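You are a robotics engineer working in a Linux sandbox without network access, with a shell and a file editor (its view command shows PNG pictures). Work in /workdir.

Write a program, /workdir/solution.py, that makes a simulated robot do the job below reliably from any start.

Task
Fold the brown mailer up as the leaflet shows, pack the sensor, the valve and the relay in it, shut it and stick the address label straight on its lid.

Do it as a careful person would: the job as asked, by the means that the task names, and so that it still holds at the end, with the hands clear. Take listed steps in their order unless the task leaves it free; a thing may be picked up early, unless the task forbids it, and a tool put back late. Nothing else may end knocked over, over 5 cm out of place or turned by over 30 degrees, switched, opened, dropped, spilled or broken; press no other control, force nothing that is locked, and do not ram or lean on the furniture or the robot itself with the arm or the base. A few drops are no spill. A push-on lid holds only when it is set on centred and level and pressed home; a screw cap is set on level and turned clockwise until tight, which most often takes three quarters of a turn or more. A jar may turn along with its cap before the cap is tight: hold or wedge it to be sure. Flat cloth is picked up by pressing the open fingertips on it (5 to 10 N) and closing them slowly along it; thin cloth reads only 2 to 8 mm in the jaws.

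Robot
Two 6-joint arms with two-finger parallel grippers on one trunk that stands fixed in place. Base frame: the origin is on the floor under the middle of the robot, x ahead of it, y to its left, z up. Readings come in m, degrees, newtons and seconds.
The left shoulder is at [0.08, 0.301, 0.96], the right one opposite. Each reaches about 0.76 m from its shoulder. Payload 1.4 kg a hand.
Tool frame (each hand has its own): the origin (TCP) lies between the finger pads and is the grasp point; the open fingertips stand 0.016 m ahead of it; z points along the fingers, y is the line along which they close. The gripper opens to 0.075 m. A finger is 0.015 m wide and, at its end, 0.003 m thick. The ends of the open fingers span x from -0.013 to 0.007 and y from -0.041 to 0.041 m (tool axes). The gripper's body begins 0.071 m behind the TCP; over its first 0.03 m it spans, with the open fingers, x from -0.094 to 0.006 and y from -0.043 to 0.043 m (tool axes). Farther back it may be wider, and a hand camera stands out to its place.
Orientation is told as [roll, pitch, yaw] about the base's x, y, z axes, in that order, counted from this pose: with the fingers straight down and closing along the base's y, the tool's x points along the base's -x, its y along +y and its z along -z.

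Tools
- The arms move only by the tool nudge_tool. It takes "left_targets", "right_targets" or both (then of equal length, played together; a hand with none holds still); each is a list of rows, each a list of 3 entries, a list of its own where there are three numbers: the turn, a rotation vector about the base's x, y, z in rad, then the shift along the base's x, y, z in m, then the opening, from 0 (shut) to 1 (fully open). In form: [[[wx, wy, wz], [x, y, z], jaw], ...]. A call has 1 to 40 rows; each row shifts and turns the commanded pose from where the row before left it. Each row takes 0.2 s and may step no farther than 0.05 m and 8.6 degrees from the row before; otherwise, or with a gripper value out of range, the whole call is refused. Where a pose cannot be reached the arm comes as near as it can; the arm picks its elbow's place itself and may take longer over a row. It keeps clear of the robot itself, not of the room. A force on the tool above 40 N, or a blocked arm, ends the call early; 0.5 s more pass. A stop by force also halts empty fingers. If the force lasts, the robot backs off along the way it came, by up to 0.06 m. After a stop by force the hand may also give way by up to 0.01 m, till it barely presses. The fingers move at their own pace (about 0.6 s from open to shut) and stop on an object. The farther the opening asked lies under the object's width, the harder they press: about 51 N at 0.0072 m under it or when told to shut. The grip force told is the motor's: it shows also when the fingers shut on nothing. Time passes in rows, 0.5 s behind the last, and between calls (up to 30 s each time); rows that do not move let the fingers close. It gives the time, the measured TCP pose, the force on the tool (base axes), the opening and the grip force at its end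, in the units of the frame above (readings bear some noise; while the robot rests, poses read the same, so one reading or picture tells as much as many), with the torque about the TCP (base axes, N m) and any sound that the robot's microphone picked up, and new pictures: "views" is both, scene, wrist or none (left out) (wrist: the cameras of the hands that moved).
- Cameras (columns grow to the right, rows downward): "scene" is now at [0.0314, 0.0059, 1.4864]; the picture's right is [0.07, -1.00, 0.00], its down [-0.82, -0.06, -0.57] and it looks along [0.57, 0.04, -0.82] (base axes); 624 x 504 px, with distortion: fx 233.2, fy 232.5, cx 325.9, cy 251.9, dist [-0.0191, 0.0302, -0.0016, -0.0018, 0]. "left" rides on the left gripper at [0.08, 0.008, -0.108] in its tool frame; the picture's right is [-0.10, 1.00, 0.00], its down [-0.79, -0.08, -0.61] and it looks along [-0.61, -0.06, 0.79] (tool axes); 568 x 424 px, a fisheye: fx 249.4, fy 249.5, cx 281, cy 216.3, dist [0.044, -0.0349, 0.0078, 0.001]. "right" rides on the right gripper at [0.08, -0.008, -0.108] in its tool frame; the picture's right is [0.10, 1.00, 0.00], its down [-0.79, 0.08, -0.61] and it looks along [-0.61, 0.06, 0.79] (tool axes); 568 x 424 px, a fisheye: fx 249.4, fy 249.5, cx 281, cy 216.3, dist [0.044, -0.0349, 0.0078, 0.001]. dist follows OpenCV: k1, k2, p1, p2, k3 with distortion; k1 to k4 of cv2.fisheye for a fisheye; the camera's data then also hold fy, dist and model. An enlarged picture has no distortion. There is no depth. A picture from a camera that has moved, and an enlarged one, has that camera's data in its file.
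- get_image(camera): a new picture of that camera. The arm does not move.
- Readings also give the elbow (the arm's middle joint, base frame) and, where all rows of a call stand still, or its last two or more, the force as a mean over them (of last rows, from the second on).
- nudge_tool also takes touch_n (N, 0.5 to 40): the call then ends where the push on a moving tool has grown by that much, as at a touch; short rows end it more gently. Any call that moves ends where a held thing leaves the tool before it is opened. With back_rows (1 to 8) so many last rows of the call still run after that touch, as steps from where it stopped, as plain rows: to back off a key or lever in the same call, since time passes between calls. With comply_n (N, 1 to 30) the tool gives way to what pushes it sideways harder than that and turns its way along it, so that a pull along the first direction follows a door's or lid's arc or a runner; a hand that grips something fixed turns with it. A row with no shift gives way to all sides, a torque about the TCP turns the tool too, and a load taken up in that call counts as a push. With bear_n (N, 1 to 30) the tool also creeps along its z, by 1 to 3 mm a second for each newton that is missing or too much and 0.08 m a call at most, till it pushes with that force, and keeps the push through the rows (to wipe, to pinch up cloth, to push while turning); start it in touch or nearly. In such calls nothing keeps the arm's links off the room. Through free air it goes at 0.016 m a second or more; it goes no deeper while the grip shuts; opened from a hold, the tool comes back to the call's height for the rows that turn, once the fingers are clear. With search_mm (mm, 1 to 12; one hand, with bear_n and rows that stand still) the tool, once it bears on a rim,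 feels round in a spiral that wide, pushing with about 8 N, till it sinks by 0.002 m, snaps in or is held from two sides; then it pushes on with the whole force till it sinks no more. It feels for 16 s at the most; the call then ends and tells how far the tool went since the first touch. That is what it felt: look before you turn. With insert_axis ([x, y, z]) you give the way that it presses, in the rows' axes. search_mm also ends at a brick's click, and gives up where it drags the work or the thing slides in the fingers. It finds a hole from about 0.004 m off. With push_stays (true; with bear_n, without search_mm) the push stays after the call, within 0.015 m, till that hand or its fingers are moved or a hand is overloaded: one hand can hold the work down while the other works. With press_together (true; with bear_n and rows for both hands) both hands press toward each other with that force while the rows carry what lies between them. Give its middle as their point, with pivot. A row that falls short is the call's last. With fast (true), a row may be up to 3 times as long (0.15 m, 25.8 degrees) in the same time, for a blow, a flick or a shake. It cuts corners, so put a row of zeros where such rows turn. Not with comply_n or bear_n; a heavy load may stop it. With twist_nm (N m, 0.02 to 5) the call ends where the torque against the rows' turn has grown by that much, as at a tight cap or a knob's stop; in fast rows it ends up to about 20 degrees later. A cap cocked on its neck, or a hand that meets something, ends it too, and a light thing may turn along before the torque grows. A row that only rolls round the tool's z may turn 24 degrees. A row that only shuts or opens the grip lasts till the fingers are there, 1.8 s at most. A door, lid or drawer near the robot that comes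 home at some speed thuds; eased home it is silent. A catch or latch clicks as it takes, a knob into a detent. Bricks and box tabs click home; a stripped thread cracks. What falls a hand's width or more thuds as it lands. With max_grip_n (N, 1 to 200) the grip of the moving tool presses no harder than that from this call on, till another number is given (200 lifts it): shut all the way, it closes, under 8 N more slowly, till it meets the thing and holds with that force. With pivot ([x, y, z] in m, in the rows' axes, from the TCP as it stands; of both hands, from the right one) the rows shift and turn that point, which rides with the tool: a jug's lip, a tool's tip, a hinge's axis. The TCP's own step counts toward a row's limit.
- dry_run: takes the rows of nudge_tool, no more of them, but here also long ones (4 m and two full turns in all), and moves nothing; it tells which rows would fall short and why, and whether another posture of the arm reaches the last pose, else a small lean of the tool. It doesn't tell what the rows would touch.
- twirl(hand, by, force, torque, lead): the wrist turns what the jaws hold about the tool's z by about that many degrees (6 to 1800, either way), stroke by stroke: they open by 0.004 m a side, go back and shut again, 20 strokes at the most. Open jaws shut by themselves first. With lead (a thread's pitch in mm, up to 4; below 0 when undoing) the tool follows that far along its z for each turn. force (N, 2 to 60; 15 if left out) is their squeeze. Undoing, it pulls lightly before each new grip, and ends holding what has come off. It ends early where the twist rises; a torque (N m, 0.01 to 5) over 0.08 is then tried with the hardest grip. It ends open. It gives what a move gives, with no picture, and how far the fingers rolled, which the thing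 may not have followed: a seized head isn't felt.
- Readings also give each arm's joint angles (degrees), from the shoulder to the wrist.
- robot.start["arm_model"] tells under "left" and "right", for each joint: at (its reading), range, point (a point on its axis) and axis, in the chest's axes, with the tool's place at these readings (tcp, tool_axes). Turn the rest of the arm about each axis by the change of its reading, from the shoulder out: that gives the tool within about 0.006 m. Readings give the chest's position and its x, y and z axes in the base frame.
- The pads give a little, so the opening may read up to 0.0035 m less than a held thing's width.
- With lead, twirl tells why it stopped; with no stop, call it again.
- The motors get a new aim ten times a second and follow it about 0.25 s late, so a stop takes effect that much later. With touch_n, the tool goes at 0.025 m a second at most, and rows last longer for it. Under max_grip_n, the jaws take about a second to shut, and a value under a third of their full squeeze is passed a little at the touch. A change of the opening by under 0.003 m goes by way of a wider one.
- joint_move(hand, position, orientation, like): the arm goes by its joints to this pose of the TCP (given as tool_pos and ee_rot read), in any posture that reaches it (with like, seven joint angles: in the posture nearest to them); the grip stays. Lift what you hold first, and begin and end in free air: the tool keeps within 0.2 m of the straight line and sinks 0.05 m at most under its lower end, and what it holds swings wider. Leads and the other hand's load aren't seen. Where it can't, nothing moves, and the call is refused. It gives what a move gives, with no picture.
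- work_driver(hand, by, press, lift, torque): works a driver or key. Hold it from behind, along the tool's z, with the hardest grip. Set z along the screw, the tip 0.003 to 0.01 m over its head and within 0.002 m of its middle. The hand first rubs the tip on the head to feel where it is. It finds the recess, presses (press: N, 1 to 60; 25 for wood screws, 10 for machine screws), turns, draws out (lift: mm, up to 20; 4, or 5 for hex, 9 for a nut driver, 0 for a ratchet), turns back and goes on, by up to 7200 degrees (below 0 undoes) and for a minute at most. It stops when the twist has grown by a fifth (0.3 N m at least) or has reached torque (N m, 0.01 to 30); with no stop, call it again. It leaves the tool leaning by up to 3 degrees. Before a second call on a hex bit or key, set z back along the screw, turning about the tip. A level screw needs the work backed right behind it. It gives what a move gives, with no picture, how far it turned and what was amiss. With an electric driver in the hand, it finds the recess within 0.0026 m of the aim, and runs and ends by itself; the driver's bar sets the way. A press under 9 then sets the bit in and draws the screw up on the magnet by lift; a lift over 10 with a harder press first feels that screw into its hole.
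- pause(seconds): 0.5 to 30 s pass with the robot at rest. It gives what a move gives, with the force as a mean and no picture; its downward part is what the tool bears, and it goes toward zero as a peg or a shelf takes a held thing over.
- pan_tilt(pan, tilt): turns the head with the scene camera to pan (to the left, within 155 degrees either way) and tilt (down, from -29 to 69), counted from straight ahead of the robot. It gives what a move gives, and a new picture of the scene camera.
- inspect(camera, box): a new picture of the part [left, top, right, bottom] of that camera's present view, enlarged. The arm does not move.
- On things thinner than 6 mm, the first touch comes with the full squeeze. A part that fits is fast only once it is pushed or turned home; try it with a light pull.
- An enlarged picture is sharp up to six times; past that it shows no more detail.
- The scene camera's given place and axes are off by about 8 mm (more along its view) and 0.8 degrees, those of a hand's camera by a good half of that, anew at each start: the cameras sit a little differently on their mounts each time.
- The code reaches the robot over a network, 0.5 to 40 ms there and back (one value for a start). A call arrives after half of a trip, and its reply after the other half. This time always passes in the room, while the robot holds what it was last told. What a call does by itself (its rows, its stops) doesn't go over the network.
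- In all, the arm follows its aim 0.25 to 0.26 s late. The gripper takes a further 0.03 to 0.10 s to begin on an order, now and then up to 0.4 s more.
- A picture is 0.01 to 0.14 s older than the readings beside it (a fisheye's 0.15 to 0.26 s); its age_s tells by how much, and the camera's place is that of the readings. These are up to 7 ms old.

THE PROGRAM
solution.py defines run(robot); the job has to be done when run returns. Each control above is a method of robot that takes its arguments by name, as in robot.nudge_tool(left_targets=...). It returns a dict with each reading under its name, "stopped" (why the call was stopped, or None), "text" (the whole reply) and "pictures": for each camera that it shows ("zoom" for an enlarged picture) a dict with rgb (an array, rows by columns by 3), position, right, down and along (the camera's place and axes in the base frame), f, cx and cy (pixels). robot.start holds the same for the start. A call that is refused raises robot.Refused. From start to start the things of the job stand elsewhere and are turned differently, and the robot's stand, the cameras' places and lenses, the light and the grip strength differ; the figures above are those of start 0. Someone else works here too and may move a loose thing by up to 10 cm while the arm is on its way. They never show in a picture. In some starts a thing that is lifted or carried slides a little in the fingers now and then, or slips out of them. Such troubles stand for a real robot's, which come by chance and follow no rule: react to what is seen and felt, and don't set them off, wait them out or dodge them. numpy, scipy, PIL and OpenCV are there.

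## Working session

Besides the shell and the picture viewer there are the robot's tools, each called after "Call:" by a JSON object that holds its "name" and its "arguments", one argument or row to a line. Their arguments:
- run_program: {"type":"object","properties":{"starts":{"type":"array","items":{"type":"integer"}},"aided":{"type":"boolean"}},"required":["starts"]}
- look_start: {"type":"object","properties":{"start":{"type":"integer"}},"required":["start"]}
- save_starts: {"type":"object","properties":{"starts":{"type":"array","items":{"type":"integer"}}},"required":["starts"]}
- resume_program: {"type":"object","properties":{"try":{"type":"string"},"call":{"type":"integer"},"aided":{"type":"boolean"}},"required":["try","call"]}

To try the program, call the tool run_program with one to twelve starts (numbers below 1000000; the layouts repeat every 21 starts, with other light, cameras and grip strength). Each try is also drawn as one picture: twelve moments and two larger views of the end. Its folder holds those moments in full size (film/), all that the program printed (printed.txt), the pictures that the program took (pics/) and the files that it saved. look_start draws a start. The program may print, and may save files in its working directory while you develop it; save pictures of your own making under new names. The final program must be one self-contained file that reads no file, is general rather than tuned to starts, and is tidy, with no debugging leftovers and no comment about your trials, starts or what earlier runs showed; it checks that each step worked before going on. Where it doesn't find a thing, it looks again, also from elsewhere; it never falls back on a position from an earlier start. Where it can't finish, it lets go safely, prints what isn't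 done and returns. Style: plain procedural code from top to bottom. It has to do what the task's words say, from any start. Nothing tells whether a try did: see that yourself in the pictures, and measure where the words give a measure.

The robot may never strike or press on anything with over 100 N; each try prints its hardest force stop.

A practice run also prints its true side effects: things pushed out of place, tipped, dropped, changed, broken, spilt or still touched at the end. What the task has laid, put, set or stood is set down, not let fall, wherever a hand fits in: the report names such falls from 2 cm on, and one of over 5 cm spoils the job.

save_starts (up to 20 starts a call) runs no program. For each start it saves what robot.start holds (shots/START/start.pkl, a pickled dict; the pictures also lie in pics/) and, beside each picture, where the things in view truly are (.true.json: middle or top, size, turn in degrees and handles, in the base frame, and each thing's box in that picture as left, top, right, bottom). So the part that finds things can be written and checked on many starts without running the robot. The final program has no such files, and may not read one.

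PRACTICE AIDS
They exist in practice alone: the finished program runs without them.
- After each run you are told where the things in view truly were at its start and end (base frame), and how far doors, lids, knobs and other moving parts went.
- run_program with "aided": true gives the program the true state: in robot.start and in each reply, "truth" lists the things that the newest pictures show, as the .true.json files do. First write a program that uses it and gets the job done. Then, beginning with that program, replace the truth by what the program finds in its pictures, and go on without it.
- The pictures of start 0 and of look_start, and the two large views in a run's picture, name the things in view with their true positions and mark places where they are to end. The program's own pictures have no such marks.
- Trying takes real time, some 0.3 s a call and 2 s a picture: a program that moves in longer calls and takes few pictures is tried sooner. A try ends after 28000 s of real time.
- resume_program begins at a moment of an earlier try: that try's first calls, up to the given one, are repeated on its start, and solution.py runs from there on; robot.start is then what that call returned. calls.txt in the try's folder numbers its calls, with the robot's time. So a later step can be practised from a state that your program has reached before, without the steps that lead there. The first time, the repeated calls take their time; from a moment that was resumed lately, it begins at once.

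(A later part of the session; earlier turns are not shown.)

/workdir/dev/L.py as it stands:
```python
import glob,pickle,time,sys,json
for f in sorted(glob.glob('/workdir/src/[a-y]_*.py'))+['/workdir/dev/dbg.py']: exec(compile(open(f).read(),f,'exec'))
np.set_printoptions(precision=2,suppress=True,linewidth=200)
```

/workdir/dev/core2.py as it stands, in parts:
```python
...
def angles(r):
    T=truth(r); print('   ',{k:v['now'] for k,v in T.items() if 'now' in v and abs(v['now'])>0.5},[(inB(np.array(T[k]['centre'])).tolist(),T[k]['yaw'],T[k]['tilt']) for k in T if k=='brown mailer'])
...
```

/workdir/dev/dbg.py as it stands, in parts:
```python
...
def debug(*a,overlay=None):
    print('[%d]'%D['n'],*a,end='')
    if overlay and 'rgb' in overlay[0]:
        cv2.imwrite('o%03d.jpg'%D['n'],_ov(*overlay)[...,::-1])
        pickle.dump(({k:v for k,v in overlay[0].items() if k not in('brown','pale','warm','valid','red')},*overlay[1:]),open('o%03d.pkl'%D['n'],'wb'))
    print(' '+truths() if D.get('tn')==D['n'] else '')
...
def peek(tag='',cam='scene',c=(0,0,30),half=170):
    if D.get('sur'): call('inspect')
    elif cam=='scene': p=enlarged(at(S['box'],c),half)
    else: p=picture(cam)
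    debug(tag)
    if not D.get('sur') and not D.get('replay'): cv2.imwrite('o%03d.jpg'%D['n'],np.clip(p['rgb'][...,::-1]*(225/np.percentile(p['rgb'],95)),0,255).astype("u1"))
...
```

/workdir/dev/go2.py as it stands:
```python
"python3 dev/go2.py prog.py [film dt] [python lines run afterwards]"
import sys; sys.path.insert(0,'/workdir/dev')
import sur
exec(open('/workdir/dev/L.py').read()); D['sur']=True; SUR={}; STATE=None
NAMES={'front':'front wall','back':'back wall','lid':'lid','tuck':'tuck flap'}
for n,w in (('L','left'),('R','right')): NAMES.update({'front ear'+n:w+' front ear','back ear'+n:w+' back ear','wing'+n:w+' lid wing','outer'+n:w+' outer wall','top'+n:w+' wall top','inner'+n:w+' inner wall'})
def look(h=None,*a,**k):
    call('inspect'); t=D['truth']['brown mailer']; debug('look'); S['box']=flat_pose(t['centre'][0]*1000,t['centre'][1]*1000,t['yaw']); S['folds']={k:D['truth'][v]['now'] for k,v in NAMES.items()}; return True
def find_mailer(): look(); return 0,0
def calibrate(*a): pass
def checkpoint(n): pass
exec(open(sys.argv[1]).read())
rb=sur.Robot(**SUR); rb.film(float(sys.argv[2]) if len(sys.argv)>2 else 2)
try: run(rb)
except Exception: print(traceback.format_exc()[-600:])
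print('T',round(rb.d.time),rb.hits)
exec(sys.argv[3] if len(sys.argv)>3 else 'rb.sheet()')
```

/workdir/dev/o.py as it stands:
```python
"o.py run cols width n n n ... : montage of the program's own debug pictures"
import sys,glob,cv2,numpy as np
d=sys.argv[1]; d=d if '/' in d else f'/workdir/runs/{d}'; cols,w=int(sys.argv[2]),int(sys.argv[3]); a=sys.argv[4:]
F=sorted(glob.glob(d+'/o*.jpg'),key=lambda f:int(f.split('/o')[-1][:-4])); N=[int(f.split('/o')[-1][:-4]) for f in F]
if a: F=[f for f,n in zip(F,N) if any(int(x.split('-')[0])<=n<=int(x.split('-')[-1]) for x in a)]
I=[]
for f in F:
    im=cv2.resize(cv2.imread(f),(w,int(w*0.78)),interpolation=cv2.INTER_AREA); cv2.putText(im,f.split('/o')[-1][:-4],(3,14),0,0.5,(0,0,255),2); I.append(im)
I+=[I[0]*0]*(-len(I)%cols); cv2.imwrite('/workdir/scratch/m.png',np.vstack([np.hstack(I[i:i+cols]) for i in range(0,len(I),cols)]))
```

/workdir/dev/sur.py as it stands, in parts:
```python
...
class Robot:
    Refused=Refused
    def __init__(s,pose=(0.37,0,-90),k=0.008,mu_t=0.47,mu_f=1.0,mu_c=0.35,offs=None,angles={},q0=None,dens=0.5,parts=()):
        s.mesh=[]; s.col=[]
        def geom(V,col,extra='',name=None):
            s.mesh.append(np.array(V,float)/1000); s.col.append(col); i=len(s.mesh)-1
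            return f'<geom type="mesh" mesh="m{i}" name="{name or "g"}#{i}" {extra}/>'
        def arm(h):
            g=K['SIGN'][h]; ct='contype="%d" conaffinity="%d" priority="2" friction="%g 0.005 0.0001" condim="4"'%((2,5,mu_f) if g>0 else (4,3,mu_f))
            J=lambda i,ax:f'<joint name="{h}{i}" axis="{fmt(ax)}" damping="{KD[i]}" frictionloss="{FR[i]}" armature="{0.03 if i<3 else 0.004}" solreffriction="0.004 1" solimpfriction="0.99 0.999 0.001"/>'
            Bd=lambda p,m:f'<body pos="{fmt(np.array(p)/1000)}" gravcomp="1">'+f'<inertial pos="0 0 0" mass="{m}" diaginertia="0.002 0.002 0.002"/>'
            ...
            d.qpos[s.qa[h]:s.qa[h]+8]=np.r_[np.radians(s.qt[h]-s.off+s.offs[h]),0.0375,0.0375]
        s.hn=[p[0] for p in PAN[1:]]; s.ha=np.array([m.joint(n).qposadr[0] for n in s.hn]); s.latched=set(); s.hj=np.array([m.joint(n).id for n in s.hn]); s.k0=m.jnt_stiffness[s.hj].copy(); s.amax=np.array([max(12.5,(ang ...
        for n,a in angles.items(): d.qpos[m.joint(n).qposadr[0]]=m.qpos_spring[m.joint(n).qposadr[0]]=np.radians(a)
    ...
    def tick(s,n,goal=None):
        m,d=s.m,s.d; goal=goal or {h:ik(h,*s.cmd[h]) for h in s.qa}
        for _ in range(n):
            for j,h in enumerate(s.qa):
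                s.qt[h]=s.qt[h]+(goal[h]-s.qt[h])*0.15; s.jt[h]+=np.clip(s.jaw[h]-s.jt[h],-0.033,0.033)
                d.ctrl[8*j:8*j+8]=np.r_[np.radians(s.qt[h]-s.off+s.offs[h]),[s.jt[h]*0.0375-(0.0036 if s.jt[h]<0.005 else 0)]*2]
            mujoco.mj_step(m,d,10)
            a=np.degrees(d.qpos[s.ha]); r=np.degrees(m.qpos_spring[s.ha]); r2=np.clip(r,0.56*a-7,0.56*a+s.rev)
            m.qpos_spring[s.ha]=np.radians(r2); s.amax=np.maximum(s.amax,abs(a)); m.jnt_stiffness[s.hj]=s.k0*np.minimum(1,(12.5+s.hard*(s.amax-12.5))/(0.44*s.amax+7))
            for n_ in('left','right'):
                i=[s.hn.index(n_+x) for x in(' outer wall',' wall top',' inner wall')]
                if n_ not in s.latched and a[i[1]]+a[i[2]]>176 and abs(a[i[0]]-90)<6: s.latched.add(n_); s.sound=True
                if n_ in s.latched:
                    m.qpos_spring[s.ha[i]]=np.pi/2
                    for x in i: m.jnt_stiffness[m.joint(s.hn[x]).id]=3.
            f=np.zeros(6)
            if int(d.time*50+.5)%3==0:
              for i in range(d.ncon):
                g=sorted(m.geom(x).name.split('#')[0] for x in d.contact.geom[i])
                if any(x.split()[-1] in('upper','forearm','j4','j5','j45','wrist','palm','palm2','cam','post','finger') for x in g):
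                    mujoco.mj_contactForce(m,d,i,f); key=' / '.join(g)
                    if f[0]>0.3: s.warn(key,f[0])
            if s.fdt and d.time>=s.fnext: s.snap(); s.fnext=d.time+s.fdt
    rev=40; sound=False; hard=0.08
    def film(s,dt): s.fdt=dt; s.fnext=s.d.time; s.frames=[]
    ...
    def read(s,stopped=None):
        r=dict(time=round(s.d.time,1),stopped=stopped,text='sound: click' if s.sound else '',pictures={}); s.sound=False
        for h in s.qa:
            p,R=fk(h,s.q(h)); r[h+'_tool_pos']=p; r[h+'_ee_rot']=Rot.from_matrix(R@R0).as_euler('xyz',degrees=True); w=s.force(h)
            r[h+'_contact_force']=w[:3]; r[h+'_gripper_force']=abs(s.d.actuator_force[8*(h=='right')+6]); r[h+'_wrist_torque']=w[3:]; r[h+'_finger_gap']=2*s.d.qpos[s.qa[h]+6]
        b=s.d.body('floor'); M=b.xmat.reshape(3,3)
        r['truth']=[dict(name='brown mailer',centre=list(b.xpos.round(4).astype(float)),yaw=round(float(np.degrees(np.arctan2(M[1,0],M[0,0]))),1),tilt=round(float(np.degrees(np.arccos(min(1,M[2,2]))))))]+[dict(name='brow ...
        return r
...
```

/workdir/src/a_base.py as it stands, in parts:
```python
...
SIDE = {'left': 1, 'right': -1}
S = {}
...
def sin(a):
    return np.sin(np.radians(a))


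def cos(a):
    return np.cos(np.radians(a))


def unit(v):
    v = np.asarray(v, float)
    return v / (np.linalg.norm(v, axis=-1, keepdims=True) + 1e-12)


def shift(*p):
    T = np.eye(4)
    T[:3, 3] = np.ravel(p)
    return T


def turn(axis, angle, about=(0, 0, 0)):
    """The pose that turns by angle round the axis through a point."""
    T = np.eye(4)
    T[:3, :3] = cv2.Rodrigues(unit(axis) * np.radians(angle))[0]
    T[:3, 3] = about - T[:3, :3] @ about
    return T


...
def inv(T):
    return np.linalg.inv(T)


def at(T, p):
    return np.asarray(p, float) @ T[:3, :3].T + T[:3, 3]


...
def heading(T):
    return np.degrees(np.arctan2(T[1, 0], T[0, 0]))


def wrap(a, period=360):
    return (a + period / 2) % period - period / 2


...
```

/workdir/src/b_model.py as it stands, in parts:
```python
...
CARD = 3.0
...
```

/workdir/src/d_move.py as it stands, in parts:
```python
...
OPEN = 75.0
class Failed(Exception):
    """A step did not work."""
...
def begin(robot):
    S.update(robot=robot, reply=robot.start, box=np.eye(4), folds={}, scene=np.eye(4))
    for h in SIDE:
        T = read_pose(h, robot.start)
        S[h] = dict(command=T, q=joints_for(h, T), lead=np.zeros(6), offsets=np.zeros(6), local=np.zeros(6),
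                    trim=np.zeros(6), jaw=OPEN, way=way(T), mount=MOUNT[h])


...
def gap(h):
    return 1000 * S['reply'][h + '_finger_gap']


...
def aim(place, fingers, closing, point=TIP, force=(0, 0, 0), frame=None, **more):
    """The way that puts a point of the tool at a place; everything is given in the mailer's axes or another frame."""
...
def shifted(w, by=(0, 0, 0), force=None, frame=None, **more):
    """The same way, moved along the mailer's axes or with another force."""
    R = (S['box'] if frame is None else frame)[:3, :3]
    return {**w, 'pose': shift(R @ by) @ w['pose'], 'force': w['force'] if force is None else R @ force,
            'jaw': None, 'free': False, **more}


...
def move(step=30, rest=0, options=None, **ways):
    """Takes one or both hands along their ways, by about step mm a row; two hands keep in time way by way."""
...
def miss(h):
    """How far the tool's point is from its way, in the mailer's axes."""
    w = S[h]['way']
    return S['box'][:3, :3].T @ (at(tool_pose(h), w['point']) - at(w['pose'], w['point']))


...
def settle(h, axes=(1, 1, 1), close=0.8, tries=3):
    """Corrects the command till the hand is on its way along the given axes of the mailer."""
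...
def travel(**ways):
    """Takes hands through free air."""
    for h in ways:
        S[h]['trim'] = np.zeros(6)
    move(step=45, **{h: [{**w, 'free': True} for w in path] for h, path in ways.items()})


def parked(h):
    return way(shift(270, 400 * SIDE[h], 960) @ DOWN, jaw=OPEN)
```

Call:
{"name": "run_program", "arguments": {
  "starts": [1],
  "aided": true
}}

```text
start 1: the program crashed; ended at 3 s after 1 calls; force stops 0; side effects: none; picture: runs/038_start1/film.png
truly, at the start (base frame, m): brown mailer middle [0.411, 0.009, 0.741], turned -79.0 degrees; sensor middle [0.532, 0.277, 0.748], turned 169.0 degrees; brown mailer inside top [0.415, 0.01, 0.743], turned -79.0 degrees; valve middle [0.412, 0.402, 0.749], turned -170.0 degrees; relay middle [0.496, 0.401, 0.75], turned -95.0 degrees; address label middle [0.513, -0.358, 0.815], turned -112.0 degrees; brown mailer left inner wall middle [0.375, 0.203, 0.741], turned to 0.0 degrees (shut 90.0, open 0.0); brown mailer left wall top middle [0.381, 0.168, 0.741], turned to 0.0 degrees (shut 90.0, open 0.0); brown mailer left outer wall middle [0.388, 0.133, 0.741], turned to -0.0 degrees (shut 90.0, open 0.0); brown mailer left front ear middle [0.301, 0.107, 0.741], turned to -0.0 degrees (shut 90.0, open 0.0); brown mailer left back ear middle [0.478, 0.14, 0.741], turned to 0.0 degrees (shut 90.0, open 0.0); label feeder middle [0.548, -0.372, 0.777], turned -112.0 degrees; brown mailer left lid wing middle [0.57, 0.147, 0.741], turned to 0.0 degrees (shut 90.0, open 0.0); brown mailer front wall middle [0.321, -0.008, 0.741], turned to 0.0 degrees (shut 90.0, open 0.0); brown mailer right inner wall middle [0.447, -0.185, 0.741], turned to 0.0 degrees (shut 90.0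, open 0.0); brown mailer back wall middle [0.501, 0.026, 0.741], turned to -0.0 degrees (shut 90.0, open 0.0)
truly, at the end (base frame, m): brown mailer middle [0.411, 0.009, 0.741], turned -79.0 degrees; sensor middle [0.532, 0.277, 0.748], turned 169.0 degrees; brown mailer inside top [0.415, 0.01, 0.743], turned -79.0 degrees; valve middle [0.412, 0.402, 0.749], turned -170.0 degrees; relay middle [0.496, 0.401, 0.75], turned -95.0 degrees; address label middle [0.513, -0.358, 0.815], turned -112.0 degrees; brown mailer right outer wall middle [0.434, -0.115, 0.741], turned to -0.0 degrees (shut 90.0, open 0.0); brown mailer right back ear middle [0.521, -0.089, 0.741], turned to 0.0 degrees (shut 90.0, open 0.0); brown mailer right wall top middle [0.44, -0.15, 0.741], turned to 0.0 degrees (shut 90.0, open 0.0); brown mailer right lid wing middle [0.609, -0.062, 0.741], turned to 0.0 degrees (shut 90.0, open 0.0); brown mailer back wall middle [0.501, 0.026, 0.741], turned to -0.0 degrees (shut 90.0, open 0.0); brown mailer right inner wall middle [0.447, -0.185, 0.741], turned to 0.0 degrees (shut 90.0, open 0.0); brown mailer lid middle [0.589, 0.042, 0.741], turned to -0.0 degrees (shut 90.0, open 0.0); brown mailer right front ear middle [0.343, -0.122, 0.741], turned to -0.0 degrees (shut 90.0, open 0.0); brown mailer front wall middle [0.321, -0.008, 0.741], turned to 0.0 degrees (shut 90.0, open 0.0); brown mailer tuck flap middle [0.674, 0.058, 0.741], turned to -0.0 degrees (shut 90.0, open 0.0)
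truly, parts that move: brown mailer left inner wall turns from 90 (shut) to 0 (open) degrees: 0 at the start, 0 to 0 on the way, 0 at the end; brown mailer left wall top turns from 90 (shut) to 0 (open) degrees: 0 at the start, 0 to 0 on the way, 0 at the end; brown mailer left outer wall turns from 90 (shut) to 0 (open) degrees: -0 at the start, -0 to -0 on the way, -0 at the end; brown mailer left front ear turns from 90 (shut) to 0 (open) degrees: -0 at the start, -0 to -0 on the way, -0 at the end; brown mailer left back ear turns from 90 (shut) to 0 (open) degrees: 0 at the start, 0 to 0 on the way, 0 at the end; brown mailer left lid wing turns from 90 (shut) to 0 (open) degrees: 0 at the start, 0 to 0 on the way, 0 at the end; brown mailer front wall turns from 90 (shut) to 0 (open) degrees: 0 at the start, 0 to 0 on the way, 0 at the end; brown mailer right inner wall turns from 90 (shut) to 0 (open) degrees: 0 at the start, 0 to 0 on the way, 0 at the end
  ! 30 ["left hand out of reach, approached as far as the arm can: row 12 (row 12: the arm can't take that pose from this posture; short by 0.011 m and 1.0 degrees)"]
Traceback (most recent call last):
  File "solution.py", line 947, in run
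    slide(flat_pose(395,0,-90)); checkpoint('slid')
    ~~~~~^^^^^^^^^^^^^^^^^^^^^^
  File "solution.py", line 752, in slide
    travel(**{h: [shifted(pressing(h, 0, 0), 90 * Z, jaw=0), shifted(pressing(h, 0, 0), 20 * Z)] for h in SIDE})
    ~~~~~~^^^^^^^^^^^^^^^^^^^^^^^^^^^^^^^^^^^^^^^^^^^^^^^^^^^^^^^^^^^^^^^^^^^^^^^^^^^^^^^^^^^^^^^^^^^^^^^^^^^^^^
  File "solution.py", line 550, in travel
    move(step=45, **{h: [{**w, 'free': True} for w in path] for h, path in ways.items()})
    ~~~~^^^^^^^^^^^^^^^^^^^^^^^^^^^^^^^^^^^^^^^^^^^^^^^^^^^^^^^^^^^^^^^^^^^^^^^^^^^^^^^^^
  File "solution.py", line 493, in move
    return play(goals + goals[-1:] * rest, options or {})
  File "solution.py", line 519, in play
    raise Failed('a move ended short: ' + (reply['stopped'] or re.search('out of reach.*', reply['text'])[0]))
<run_path>.Failed: a move ended short: out of reach, approached as far as the arm can: row 12 (row 12: the arm can't take that pose from this posture; short by 0.011 m and 1.0 degrees)
```

Call:
{"name": "resume_program", "arguments": {
  "try": "026_start1",
  "call": 29,
  "aided": true
}}

```text
start 1: the program ran to its end; ended at 139 s after 47 calls; force stops 0; side effects: none; picture: runs/039_start1/film.png
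truly, at the start (base frame, m): brown mailer middle [0.411, 0.009, 0.741], turned -79.0 degrees; sensor middle [0.532, 0.277, 0.748], turned 169.0 degrees; brown mailer inside top [0.415, 0.01, 0.743], turned -79.0 degrees; valve middle [0.412, 0.402, 0.749], turned -170.0 degrees; relay middle [0.496, 0.401, 0.75], turned -95.0 degrees; address label middle [0.513, -0.358, 0.815], turned -112.0 degrees; brown mailer left inner wall middle [0.375, 0.203, 0.741], turned to 0.0 degrees (shut 90.0, open 0.0); brown mailer left wall top middle [0.381, 0.168, 0.741], turned to 0.0 degrees (shut 90.0, open 0.0); brown mailer left outer wall middle [0.388, 0.133, 0.741], turned to -0.0 degrees (shut 90.0, open 0.0); brown mailer left front ear middle [0.301, 0.107, 0.741], turned to -0.0 degrees (shut 90.0, open 0.0); brown mailer left back ear middle [0.478, 0.14, 0.741], turned to 0.0 degrees (shut 90.0, open 0.0); label feeder middle [0.548, -0.372, 0.777], turned -112.0 degrees; brown mailer left lid wing middle [0.57, 0.147, 0.741], turned to 0.0 degrees (shut 90.0, open 0.0); brown mailer front wall middle [0.321, -0.008, 0.741], turned to 0.0 degrees (shut 90.0, open 0.0); brown mailer right inner wall middle [0.447, -0.185, 0.741], turned to 0.0 degrees (shut 90.0, open 0.0); brown mailer back wall middle [0.501, 0.026, 0.741], turned to -0.0 degrees (shut 90.0, open 0.0)
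truly, at the end (base frame, m): brown mailer middle [0.393, 0.004, 0.741], turned -83.0 degrees; sensor middle [0.532, 0.277, 0.748], turned 169.0 degrees; brown mailer inside top [0.397, 0.004, 0.743], turned -83.0 degrees; valve middle [0.412, 0.402, 0.749], turned -170.0 degrees; relay middle [0.496, 0.401, 0.75], turned -95.0 degrees; address label middle [0.513, -0.358, 0.815], turned -112.0 degrees; brown mailer front wall middle [0.333, -0.003, 0.774], turned to 86.4 degrees (shut 90.0, open 0.0); brown mailer back wall middle [0.484, 0.015, 0.742], turned to 0.0 degrees (shut 90.0, open 0.0); brown mailer left front ear middle [0.303, 0.104, 0.772], turned to -38.9 degrees (shut 90.0, open 0.0); brown mailer right outer wall middle [0.409, -0.121, 0.742], turned to 0.1 degrees (shut 90.0, open 0.0); brown mailer right back ear middle [0.497, -0.101, 0.742], turned to 0.1 degrees (shut 90.0, open 0.0); brown mailer right front ear middle [0.33, -0.115, 0.772], turned to -38.9 degrees (shut 90.0, open 0.0); brown mailer left back ear middle [0.472, 0.104, 0.768], turned to 89.5 degrees (shut 90.0, open 0.0); brown mailer right wall top middle [0.413, -0.157, 0.742], turned to -0.0 degrees (shut 90.0, open 0.0); brown mailer left outer wall middle [0.378, 0.129, 0.742], turned to 0.1 degrees (shut 90.0, open 0.0); brown mailer lid middle [0.574, 0.026, 0.742], turned to -0.0 degrees (shut 90.0, open 0.0)
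truly, parts that move: brown mailer left inner wall turns from 90 (shut) to 0 (open) degrees: 0 at the start, 0 to 0 on the way, -0 at the end; brown mailer left wall top turns from 90 (shut) to 0 (open) degrees: 0 at the start, 0 to 0 on the way, -0 at the end; brown mailer left outer wall turns from 90 (shut) to 0 (open) degrees: -0 at the start, -0 to 1.3 on the way, 0.1 at the end; brown mailer left front ear turns from 90 (shut) to 0 (open) degrees: -0 at the start, -78.9 to -0 on the way, -38.9 at the end; brown mailer left back ear turns from 90 (shut) to 0 (open) degrees: 0 at the start, 0 to 172 on the way, 89.5 at the end; brown mailer left lid wing turns from 90 (shut) to 0 (open) degrees: 0 at the start, 0 to 0 on the way, 0 at the end; brown mailer front wall turns from 90 (shut) to 0 (open) degrees: 0 at the start, 0 to 161.8 on the way, 86.4 at the end; brown mailer right inner wall turns from 90 (shut) to 0 (open) degrees: 0 at the start, 0 to 0 on the way, -0 at the end
[35] look None [-0.1  7.3  6.2  0.   0.   0.  -0.   0.  -0. ] 0.99 |  box[-7. -1.  1.] y7 t0
CHECKPOINT slid call 35 t 60.1
[38] look left [-0.2 -1.1 -0.   0.3 -0.   0.9 -0.  -0.4  0.3] 0.97 |  box[-8. -8.  1.] y1 t0
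[40] in [ 2.3 -0.4  0.7] |  box[-8. -6.  2.] y1 t0
[41] catch True [ -4.8  -0.4 -10. ] | Lbackear=27 box[-8. -6.  2.] y1 t0
[43] caught | Lbackear=8 box[-8. -6.  2.] y1 t0
[45] flat | Lbackear=172 box[-8. -6.  2.] y1 t0
[47] free | Lbackear=94 box[-8. -6.  2.] y1 t0
CHECKPOINT ears call 48 t 87.2
[51] pinch 1.7 [ 0.   2.6 -0.7] | Lbackear=90 box[-8. -6.  1.] y1 t0
[52] tilted [0.1 2.7 2.6] | Lbackear=90 front=36 Louter=1 Router=4 box[ -8. -18.  36.] y2 t36
[53] tilted | Lbackear=90 front=36 Louter=1 Router=4 box[ -8. -18.  36.] y2 t36
[59] look None [ 3.1  0.4 -0.3 -0.  -0.  -0.   0.  -0.   0.  -1.5  2. ] 0.95 | Lbackear=90 box[-5. -8.  2.] y1 t0
CHECKPOINT set call 59 t 105.9
[62] look left [ 1.6 -1.5  0.2  0.3  0.4 -0.6 -0.2 -0.2  0.2] 0.93 | front=12 Lbackear=90 box[-8. -8.  2.] y1 t0
[67] 90 [-0.1 13.7  4.1] | front=100 Lbackear=90 box[-9. -7.  1.] y1 t0
[68] 90 | front=100 Lbackear=90 box[-9. -7.  1.] y1 t0
[70] free | front=49 Lbackear=90 box[-9. -7.  1.] y1 t0
CHECKPOINT f90 call 71 t 127.1
[72] 178 [-2.2  2.8 13.4] | front=162 Lfrontear=-79 Rfrontear=-79 Lbackear=90 box[-9. -7.  1.] y1 t0
[73] 178 | front=162 Lfrontear=-79 Rfrontear=-79 Lbackear=90 box[-9. -7.  1.] y1 t0
[75] free | front=86 Lfrontear=-39 Rfrontear=-39 Lbackear=90 box[-9. -7.  1.] y1 t0
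```

```bash
cd /workdir; python3 dev/o.py 039_start1 4 400 43-76
```

```text
(no output)
```

View /workdir/scratch/m.png

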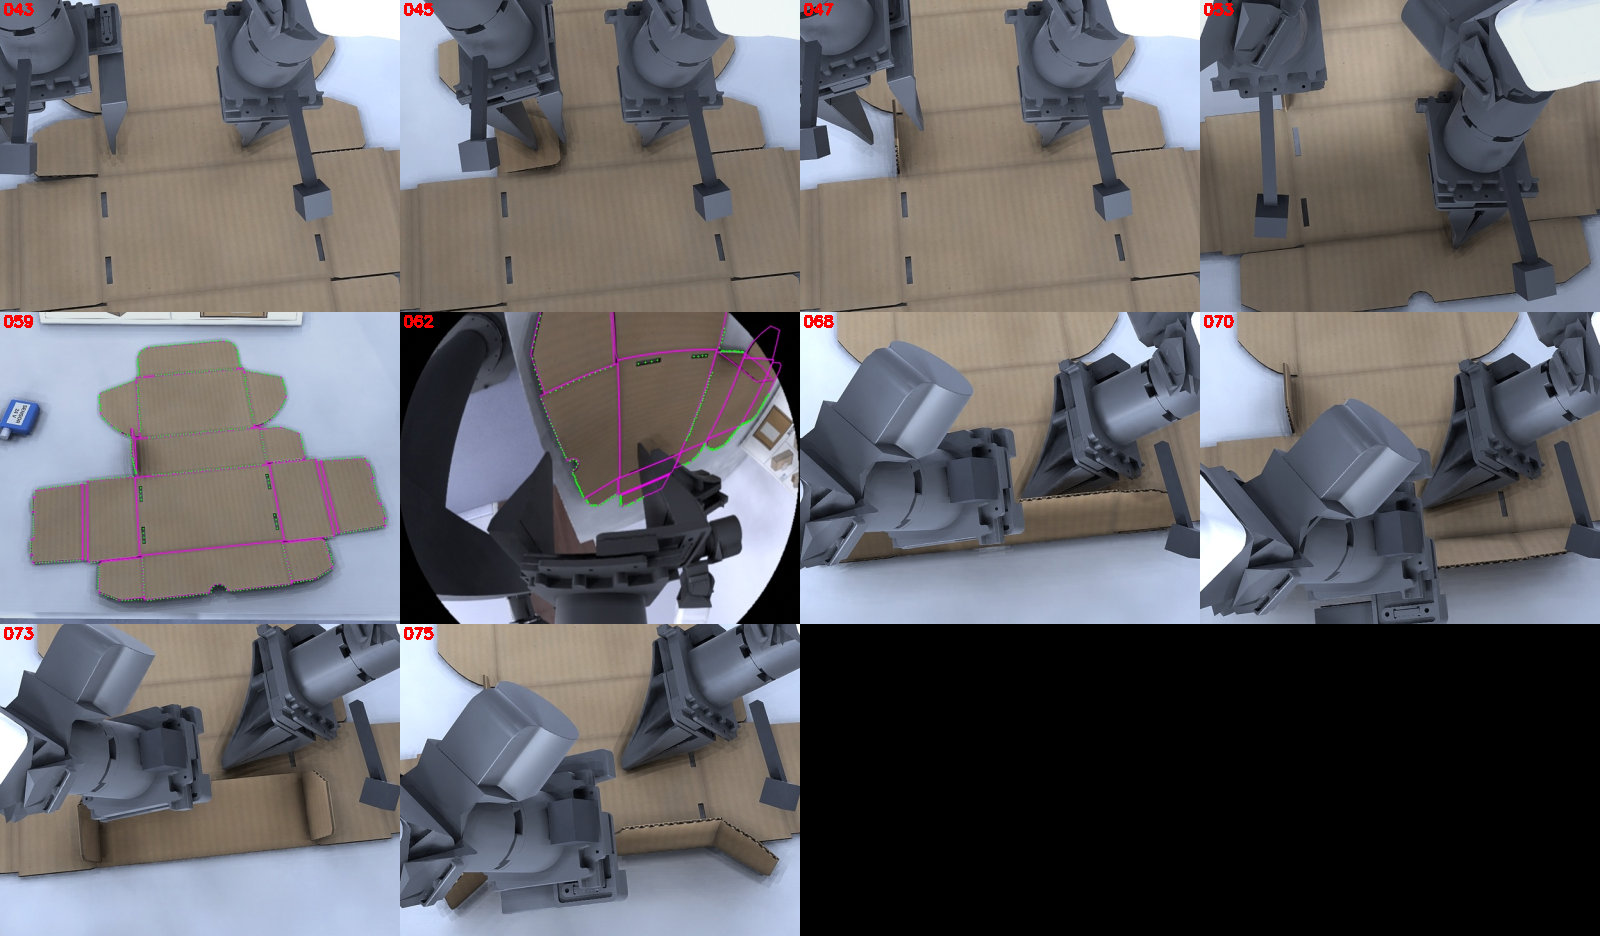

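```bash
cd /workdir; python3 - <<'E'
p='dev/sur.py'; s=open(p).read()
s=s.replace("r2=np.clip(r,0.56*a-7,0.56*a+s.rev)","el=0.44*s.amax+7; r2=np.clip(r,np.minimum(a-np.maximum(el,0.44*a+7),1e9),a+el)")
s=s.replace("rev=40; sound=False; hard=0.08","sound=False; hard=0.0").replace("k=0.008,","k=0.0075,")
s=s.replace("max(12.5,(angles.get(n,0)+7)/0.56)","max(12.5,(abs(angles.get(n,0))+7)/0.56)")
open(p,'w').write(s)
E
cat > src/f_fold.py <<'E'
# ---------------------------------------------------------------- creasing the flat blank

OTHER = {'left': 'right', 'right': 'left'}
LETTER = {'left': 'L', 'right': 'R'}


def park():
    travel(**{h: [parked(h)] for h in SIDE})


def lift(height=70, **jaws):
    """Takes the load off the named hands, sets their jaws, and raises them."""
    ways = {h: shifted(S[h]['way'], force=np.zeros(3)) for h in jaws}
    move(**{h: [w] + [{**w, 'jaw': jaws[h]}] * (3 if abs(jaws[h] - S[h]['jaw']) > 3 else 0) + [shifted(w, height * Z)]
            for h, w in ways.items()})


def slide(goal):
    """Drags the blank toward a pose with the shut fingers of both hands, turning it by 60 degrees at the most."""
    start = S['box'] @ shift(0, 35, 0)
    path = (goal @ shift(0, 35, 0) - start)[:3, 3]
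    spin = np.clip(wrap(heading(goal) - heading(start)), -60, 60)

    def pressing(h, t, down, drag=0):
        s = SIDE[h]
        places = [start[:3, 3] + u * path + at(turn(Z, (u - 0.5) * spin), [0, 100 * s, CARD + 1]) for u in (t, t + 0.01)]
        radial = (places[0] - [60, 300 * s, 0]) * [1, 1, 0]
        fingers = unit(radial) * np.clip((np.linalg.norm(radial) - 380) / 250, 0, 0.7) - Z
        return aim(places[0], fingers, at(turn(Z, (t - 0.5) * spin), Y), frame=np.eye(4), jaw=0,
                   force=down * (drag * unit(places[1] - places[0]) - Z))

    travel(**{h: [shifted(pressing(h, 0, 0), 90 * Z, jaw=0), shifted(pressing(h, 0, 0), 20 * Z)] for h in SIDE})
    move(step=8, **{h: [pressing(h, 0, 0), pressing(h, 0, 7)] for h in SIDE})
    move(step=15, rest=1, **{h: [pressing(h, t, 7, 0.55) for t in np.linspace(0, 1, 6)] for h in SIDE})
    lift(left=0, right=0)
    S['box'] = shift(path) @ start @ turn(Z, spin) @ shift(0, -35, 0)
    park()
    look(moved=25, half=330)


def crease(h, hinge, out, closing, length, force, slant):
    """A flap that hand h folds: a point of its hinge, the way to its free edge, the force that it takes there,
    and how the fingers slant along the hinge."""
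    return dict(h=h, hinge=np.array([*hinge, CARD / 2]), out=out, closing=closing, length=length, force=force, slant=slant)


def on_flap(c, angle, inset=0, push=0, turning=0, drop=0, lean=4.5, jaw=OPEN):
    """The way that puts the outer finger's pad under a flap at an angle, pushing toward its hinge and round it."""
    out = c['out']
    along, normal = out * cos(angle) + Z * sin(angle), Z * cos(angle) - out * sin(angle)
    place = c['hinge'] + (c['length'] - inset) * along - CARD / 2 * normal - drop * Z
    slant = c['slant'] * (1 + 0.75 * np.clip((angle - 10) / 50, 0, 1))
    sign = out @ c['closing']
    return aim(place, -out * sin(lean) - Z * cos(lean) + slant, sign * (out * cos(lean) - Z * sin(lean)),
               [5 * slant.any(), sign * jaw / 2, 16], turning * normal - push * along, jaw=jaw)


def pin(h, x, y, lean, ahead=0):
    """The way of shut fingers that hold the card down."""
    return aim([x, y, CARD + 1], [SIDE[h] * sin(lean), ahead, -cos(lean)], -X, force=-17 * Z, jaw=0)


def idle(w, up=0, **more):
    """The same way without its force, and higher."""
    return shifted(w, up * Z, np.zeros(3), **more)


def pinned(h, hold, ways, step=8):
    """Moves hand h, while the other one holds the card down and leans against its push."""
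    leaning = [{**hold, 'force': hold['force'] + w['force'] * [-0.7, -0.7, 0]} for w in ways]
    return move(step=step, **{h: ways, OTHER[h]: leaning})


def set_down(h, w, hold, jaw=0, height=80):
    """Brings hand h close over its way w, and the other one to its hold, which it comes to with that opening."""
    g = OTHER[h]
    travel(**{h: [idle(w, height, jaw=w['jaw']), idle(w, 25)], g: [idle(hold, height, jaw=jaw), idle(hold, 30)]})
    before = S['box']
    look(h)
    w, hold = ({**v, 'pose': S['box'] @ inv(before) @ v['pose']} for v in (w, hold))
    move(step=6, **{h: [idle(w, 8)], g: [idle(hold)] + [idle(hold, jaw=0)] * (3 if jaw else 0) + [hold]})
    settle(h, close=1.2)
    return hold


def catch_edge(c, hold, top, push):
    """Lifts a flat flap by the friction of one pad on its edge, far enough for it to stay off the table."""
    h, force = c['h'], c['force']
    for attempt in range(4):
        start = on_flap(c, 0, -6)
        pinned(h, hold, [start, shifted(start, force=-5 * Z), on_flap(c, 0, -6, 1, -3), on_flap(c, 0, 0, 3, -3),
                         on_flap(c, 0, 0, push, -5)], 4)
        debug('in', miss(h))
        pinned(h, hold, [on_flap(c, 0, 0, push, -1), on_flap(c, 0.3 * top, 0, push, 0.7 * force),
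                         on_flap(c, 0.6 * top, 0, push, force), on_flap(c, top, 0, push, force)], 7)
        caught = -miss(h) @ c['out'] < 2.5 * push
        debug('catch', caught, miss(h))
        pinned(h, hold, [on_flap(c, top), on_flap(c, 0.7 * top, -6), on_flap(c, 0.3 * top, -10)], 12)
        if caught:
            return
    raise Failed('the edge of a flap slips off the finger')


def swept(c, angle, effort=1, jaw=24):
    """The way of the finger that takes a flap round: under its edge at first, then on its outer face."""
    t = np.clip((angle - 45) / 40, 0, 1)
    drop = min(12, c['length'] * sin(min(angle, 90)) - 1.5) * (1 - t)
    return on_flap(c, angle, 13 * t, effort * (3.5 - 2.8 * t), effort * c['force'] * (1 + 0.15 * t), drop, 18,
                   OPEN + t * (jaw - OPEN))


def sweep(c, rest, top):
    """The ways that take a flap from where it rests to an angle."""
    under = swept(c, rest, 0)
    ways = [shifted(under, 10 * c['out'], jaw=under['jaw']), shifted(under, force=-2.5 * c['out'])]
    ways += [swept(c, a) for a in np.linspace(rest + 12, min(top, 168), int((top - rest) / 13))]
    return ways + [on_flap(c, 178, 13, 0, 10, 0, 18, 24)] * (top == 180)


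def let_go(c, top, bottom):
    return [swept(c, a, 0) for a in range(top, bottom - 1, -15)]


def crease_back_ear(h):
    s = SIDE[h]
    ear = crease(h, (-90 * s, 85), -s * X, -X, 54, 2.6, 0 * Y)
    hold = set_down(h, on_flap(ear, 0, -6), pin(OTHER[h], 40 * s, 85, 10, 0.3))
    catch_edge(ear, hold, 45, 7)
    peek('caught', c=(0, 60, 20))
    pinned(h, hold, sweep(ear, 12, 180), 9)
    pinned(h, hold, let_go(ear, 160, 70), 14)
    lift(**{h: S[h]['jaw'], OTHER[h]: 0})
    S['folds']['back ear' + LETTER[h]] = 90


def wall_frame(wall, angle):
    """The mailer's axes, turned along with the front or the back wall."""
    t = 1 if wall == 'back' else -1
    return S['box'] @ turn(t * X, angle, np.array([0, 59 * t, CARD / 2]))


def start_front_crease():
    """Pins the front wall and tilts the rest of the blank up by an ear: the wall then stays off the table."""
    grasp, hold = aim([-90, 85, 25], -Z, -X), pin('right', 35, -73, 12)
    travel(left=[idle(grasp, 70, jaw=40)], right=[idle(hold, 90, jaw=0), idle(hold, 20)])
    move(step=10, left=[grasp], right=[idle(hold), hold])
    move(rest=2, left=[{**grasp, 'jaw': 0}])
    debug('pinch', gap('left'), miss('left'))

    def tilted(angle, force):
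        T = wall_frame('front', -angle) @ inv(S['box'])
        return {**grasp, 'pose': T @ grasp['pose'], 'force': T[:3, 2] * force}

    move(step=12, left=[tilted(a, min(3.2, a / 4)) for a in (12, 24, 38)])
    debug('tilted', miss('left'))
    move(step=15, left=[tilted(24, 0), tilted(12, 0), tilted(6, 0), tilted(0, -1)],
         right=[shifted(hold, force=-8 * Z), idle(hold), idle(hold, 10), idle(hold, 25)])
    lift(left=40, right=0)
    S['folds']['front'] = 12


def crease_front():
    wall = crease('left', (-38, -59), -Y, Y, 65, 4.5, 0.4 * X)
    rest = S['folds']['front']
    hold = set_down('left', sweep(wall, rest, 90)[0], pin('right', 15, -18, 50))
    pinned('left', hold, sweep(wall, rest, 90) + let_go(wall, 80, 35))
    far = pin('right', 22, 30, 50)
    move(step=10, right=[idle(hold), idle(hold, 15), idle(far, 15), idle(far), far])
    pinned('left', far, sweep(wall, 40, 180))
    debug('178', miss('left'))
    pinned('left', far, let_go(wall, 165, 60), 12)
    lift(left=S['left']['jaw'], right=0)
    S['folds'].update({'front': 86, 'front earL': -39, 'front earR': -39})


def crease_front_ear(h):
    """Pushes a front ear round till it lies on the wall, which the other hand holds."""
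    s = SIDE[h]

    def behind(angle, force):
        along, normal = -s * X * cos(angle) + Y * sin(angle), s * X * sin(angle) + Y * cos(angle)
        return aim([-90 * s, -60, 42] + 34 * along - 9 * normal, [0.3 * s, 0.36, -1], -X, force=force * (normal - 0.2 * Z), jaw=0)

    rest = int(S['folds']['front ear' + LETTER[h]])
    hold = aim([55 * s, -61, 40], [-0.45 * s, 0, -1], -s * Y, force=-12 * Z, jaw=0)
    hold = set_down(h, behind(rest - 30, 0), hold, jaw=40)
    pinned(h, hold, [behind(rest - 30, 0), behind(rest, 1)] + [behind(a, 3.5) for a in range(rest + 20, 165, 15)] + [behind(175, 6)], 9)
    debug('ear', miss(h)); peek('ear flat')
    pinned(h, hold, [behind(a, 0) for a in range(160, 59, -20)], 14)
    lift(**{h: 0, OTHER[h]: 30})
    S['folds']['front ear' + LETTER[h]] = 90


# ---------------------------------------------------------------- rolling the side walls

def rolling(h, angle, effort=1):
    """The way of the finger that takes a side flap up (to 90) and its inner wall over and down (to 270).

    The other finger comes down behind the outer wall.
    """
    out = -SIDE[h] * X

    def toward(a):
        return out * cos(a) + Z * sin(a)

    rise, over = min(angle, 90), max(angle - 90, 0)
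    place = (93 * out + CARD / 2 * Z + 65.5 * toward(rise) + 6.5 * toward(rise + over / 2)
             + np.interp(angle, [30, 80, 150], [63, 48, 44]) * toward(angle) - CARD / 2 * toward(angle + 90))
    place = place - Z * np.interp(angle, [7, 15, 30, 70], [14, 16, 16, 0]) - 5 * Y
    lean = np.interp(angle, [150, 180, 225, 255], [30, 22, 8, 0])
    jaw = np.interp(angle, [50, 135, 180, 200, 225, 250, 270], [0, 60, 58, 50, 40, 23, 9])
    force = (np.interp(angle, [85, 105, 200, 240], [2, 4.5, 4.5, 2]) * toward(angle + 90)
             - np.interp(angle, [30, 90, 130, 170], [1.5, 2, 1, 0]) * toward(angle))
    force = force if angle < 190 else force * Z
    return aim(place, -out * sin(lean) - Z * cos(lean) + np.interp(angle, [0, 60], [0.2, 0.5]) * Y,
               SIDE[h] * (out * cos(lean) - Z * sin(lean)),
               [0, -SIDE[h] * (jaw / 2 + np.interp(angle, [150, 210], [2.5, 0])), 16], effort * force, jaw=jaw)


def crease_side(h):
    """Lifts a side flap off the table and bends it over once, so that it stays in reach."""
    s = SIDE[h]
    flap = crease(h, (-93 * s, -5), -s * X, -X, 134.7, 1.8, 0 * Y)
    hold = set_down(h, on_flap(flap, 0, -6), pin(OTHER[h], 35 * s, 5, 15, 0.4))
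    catch_edge(flap, hold, 32, 6)
    peek('caught')
    under = rolling(h, 9, 0)
    pinned(h, hold, [on_flap(flap, 25, -30), shifted(under, [-25 * s, 0, 40], jaw=0), shifted(under, -12 * s * X), under], 14)
    pinned(h, hold, [rolling(h, a) for a in range(20, 91, 10)], 12)
    debug('up', miss(h)); peek('up')
    pinned(h, hold, [rolling(h, a) for a in range(105, 196, 15)], 10)
    debug('over', miss(h)); peek('over')
    pinned(h, hold, [rolling(h, a, 0) for a in range(180, 29, -15)], 18)
    lift(30, **{h: 0, OTHER[h]: 0})
    lift(**{h: 0, OTHER[h]: 0})
    S['folds'].update({'outer' + LETTER[h]: 43, 'top' + LETTER[h]: 25, 'inner' + LETTER[h]: 25})


def raise_back(h):
    """Stands the back wall up by its ear, in several grips, and returns the way that holds it so."""
    def holding(angle, rest, down):
        place = at(inv(S['box']) @ wall_frame('back', angle), [-90 * SIDE[h], 84, 24])
        lean = 4 + angle - rest
        return aim(place, [0, sin(lean), -cos(lean)], -X, force=-down * Z, jaw=0)

    while True:
        rest = S['folds'].get('back', 0)
        top = min(rest + 53, 87)
        grasp = holding(rest, rest, 0)
        travel(**{h: [idle(grasp, 60, jaw=36)]})
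        move(step=12, **{h: [idle(grasp)] + [grasp] * 3})
        debug('ear', gap(h), miss(h))
        move(step=9, **{h: [holding(a, rest, 5 + 5 * (a > 60)) for a in np.linspace(rest, top, 5)]})
        debug('raised', top, miss(h))
        if top == 87:
            S['folds']['back'] = top
            return holding(top, rest, 10)
        S['folds']['back'] = 0.56 * top - 7
        move(step=12, **{h: [holding(a, rest, 1) for a in np.linspace(top, S['folds']['back'], 3)]})
        lift(50, **{h: 36})


def roll_side(h, hold):
    start = rolling(h, 35, 0)
    travel(**{h: [idle(start, 120, jaw=0)]})
    pinned(h, hold, [start] + [rolling(h, a, np.clip((a - 60) / 120, 0.2, 1)) for a in range(50, 181, 13)], 14)
    debug('level', miss(h)); peek('level')
    pinned(h, hold, [rolling(h, a) for a in range(195, 241, 15)], 8)
    debug('down', miss(h), gap(h)); peek('down')
    said = pinned(h, hold, [rolling(h, a) for a in (250, 260, 270)] + [{**rolling(h, 270), 'jaw': 0}] * 3, 6)
    debug('shut', miss(h), gap(h), 'click' in said); peek('shut')
    lift(90, **{h: 36})
    S['folds'].update({name + LETTER[h]: 90 for name in ('outer', 'top', 'inner')})


E
cat > dev/t1.py <<'E'
SUR=dict(pose=(0.395,0.0,-90),angles={'front wall':86,'left back ear':90,'right back ear':90,'left front ear':-39,'right front ear':-39})
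def run(robot):
    begin(robot); look(); park()
    crease_front_ear('left'); crease_front_ear('right'); park(); look()
    crease_side('left'); park(); look()
    hold=raise_back('right')
    roll_side('left',hold); lift(right=36); park(); look()
E
python3 dev/go2.py dev/t1.py 3 "rb.sheet(views=((10,30),),n=25,cols=5,W=300,H=230,sc=650)" | cut -c1-220
```

```text
[1] look | front=86 Lfrontear=-39 Lbackear=90 Rfrontear=-39 Rbackear=90 box[395.   0. 742.] y-90 t0
[4] look | front=86 Lfrontear=-39 Lbackear=90 Rfrontear=-39 Rbackear=90 box[0. 0. 2.] y-0 t0
[6] ear [-35.01  -0.51  -4.88] | front=90 Lfrontear=88 Lbackear=90 Rfrontear=-39 Rbackear=90 box[ 1. -3.  1.] y2 t0
[7] ear flat | front=90 Lfrontear=88 Lbackear=90 Rfrontear=-39 Rbackear=90 box[ 1. -3.  1.] y2 t0
[11] look | front=86 Lfrontear=43 Lbackear=90 Rfrontear=-39 Rbackear=90 box[6. 2. 2.] y-0 t0
[13] ear [34.45  2.13 -3.82] | front=90 Lfrontear=43 Lbackear=90 Rfrontear=88 Rbackear=90 box[-3. -2.  1.] y-1 t0
[14] ear flat | front=90 Lfrontear=43 Lbackear=90 Rfrontear=88 Rbackear=90 box[-3. -2.  1.] y-1 t0
[18] look | front=86 Lfrontear=43 Lbackear=90 Rfrontear=43 Rbackear=90 box[-6.  2.  2.] y1 t0
[20] look | front=86 Lfrontear=43 Lbackear=90 Rfrontear=43 Rbackear=90 box[0. 0. 2.] y-0 t0
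[22] in [ 0.18 -0.74  0.21] | front=86 Lfrontear=43 Lbackear=90 Rfrontear=43 Rbackear=90 box[-0.  0.  1.] y-0 t0
[23] catch False [22.54 -1.65 -1.25] | front=85 Lfrontear=43 Lbackear=90 Lwalltop=9 Rfrontear=43 Rbackear=90 box[-0.  0.  1.] y-0 t0
[25] in [ 1.94 -1.41  0.24] | front=86 Lfrontear=43 Lbackear=90 Lwalltop=9 Rfrontear=43 Rbackear=90 box[-0.  0.  1.] y-0 t0
[26] catch False [17.03 -0.   -3.72] | front=73 Lfrontear=48 Lbackear=90 Louter=21 Lwalltop=26 Linner=10 Rfrontear=42 Rbackear=90 box[-0.  0.  1.] y-0 t0
[28] in [ 3.67 -0.76  0.25] | front=86 Lfrontear=43 Lbackear=90 Louter=4 Lwalltop=9 Rfrontear=43 Rbackear=90 box[-0.  0.  1.] y-0 t0
[29] catch False [22.32  0.72 -4.89] | front=70 Lfrontear=52 Lbackear=90 Louter=27 Lwalltop=24 Linner=8 Rfrontear=42 Rbackear=90 box[-0.  1.  1.] y-0 t0
[31] in [ 3.77 -0.81  0.25] | front=86 Lfrontear=43 Lbackear=90 Louter=4 Lwalltop=9 Rfrontear=43 Rbackear=90 box[-0.  1.  1.] y-0 t0
[32] catch False [22.81  0.68 -4.96] | front=70 Lfrontear=52 Lbackear=90 Louter=27 Lwalltop=23 Linner=8 Rfrontear=42 Rbackear=90 box[-0.  1.  1.] y-0 t0
Traceback (most recent call last):
  File "/workdir/dev/go2.py", line 14, in <module>
    try: run(rb)
         ~~~^^^^
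  File "<string>", line 5, in run
  File "/workdir/src/f_fold.py", line 225, in crease_side
    catch_edge(flap, hold, 32, 6)
    ~~~~~~~~~~^^^^^^^^^^^^^^^^^^^
  File "/workdir/src/f_fold.py", line 101, in catch_edge
    raise Failed('the edge of a flap slips off the finger')
Failed: the edge of a flap slips off the finger

T 87 {'BODY left cam': (10.4, 9), 'front wall / right finger': (10.2, 17), 'left finger / left front ear': (10.5, 15), 'BODY right cam': (6.8, 25), 'front wall / left finger': (10.0, 34), 'right finger / right front ear'
```

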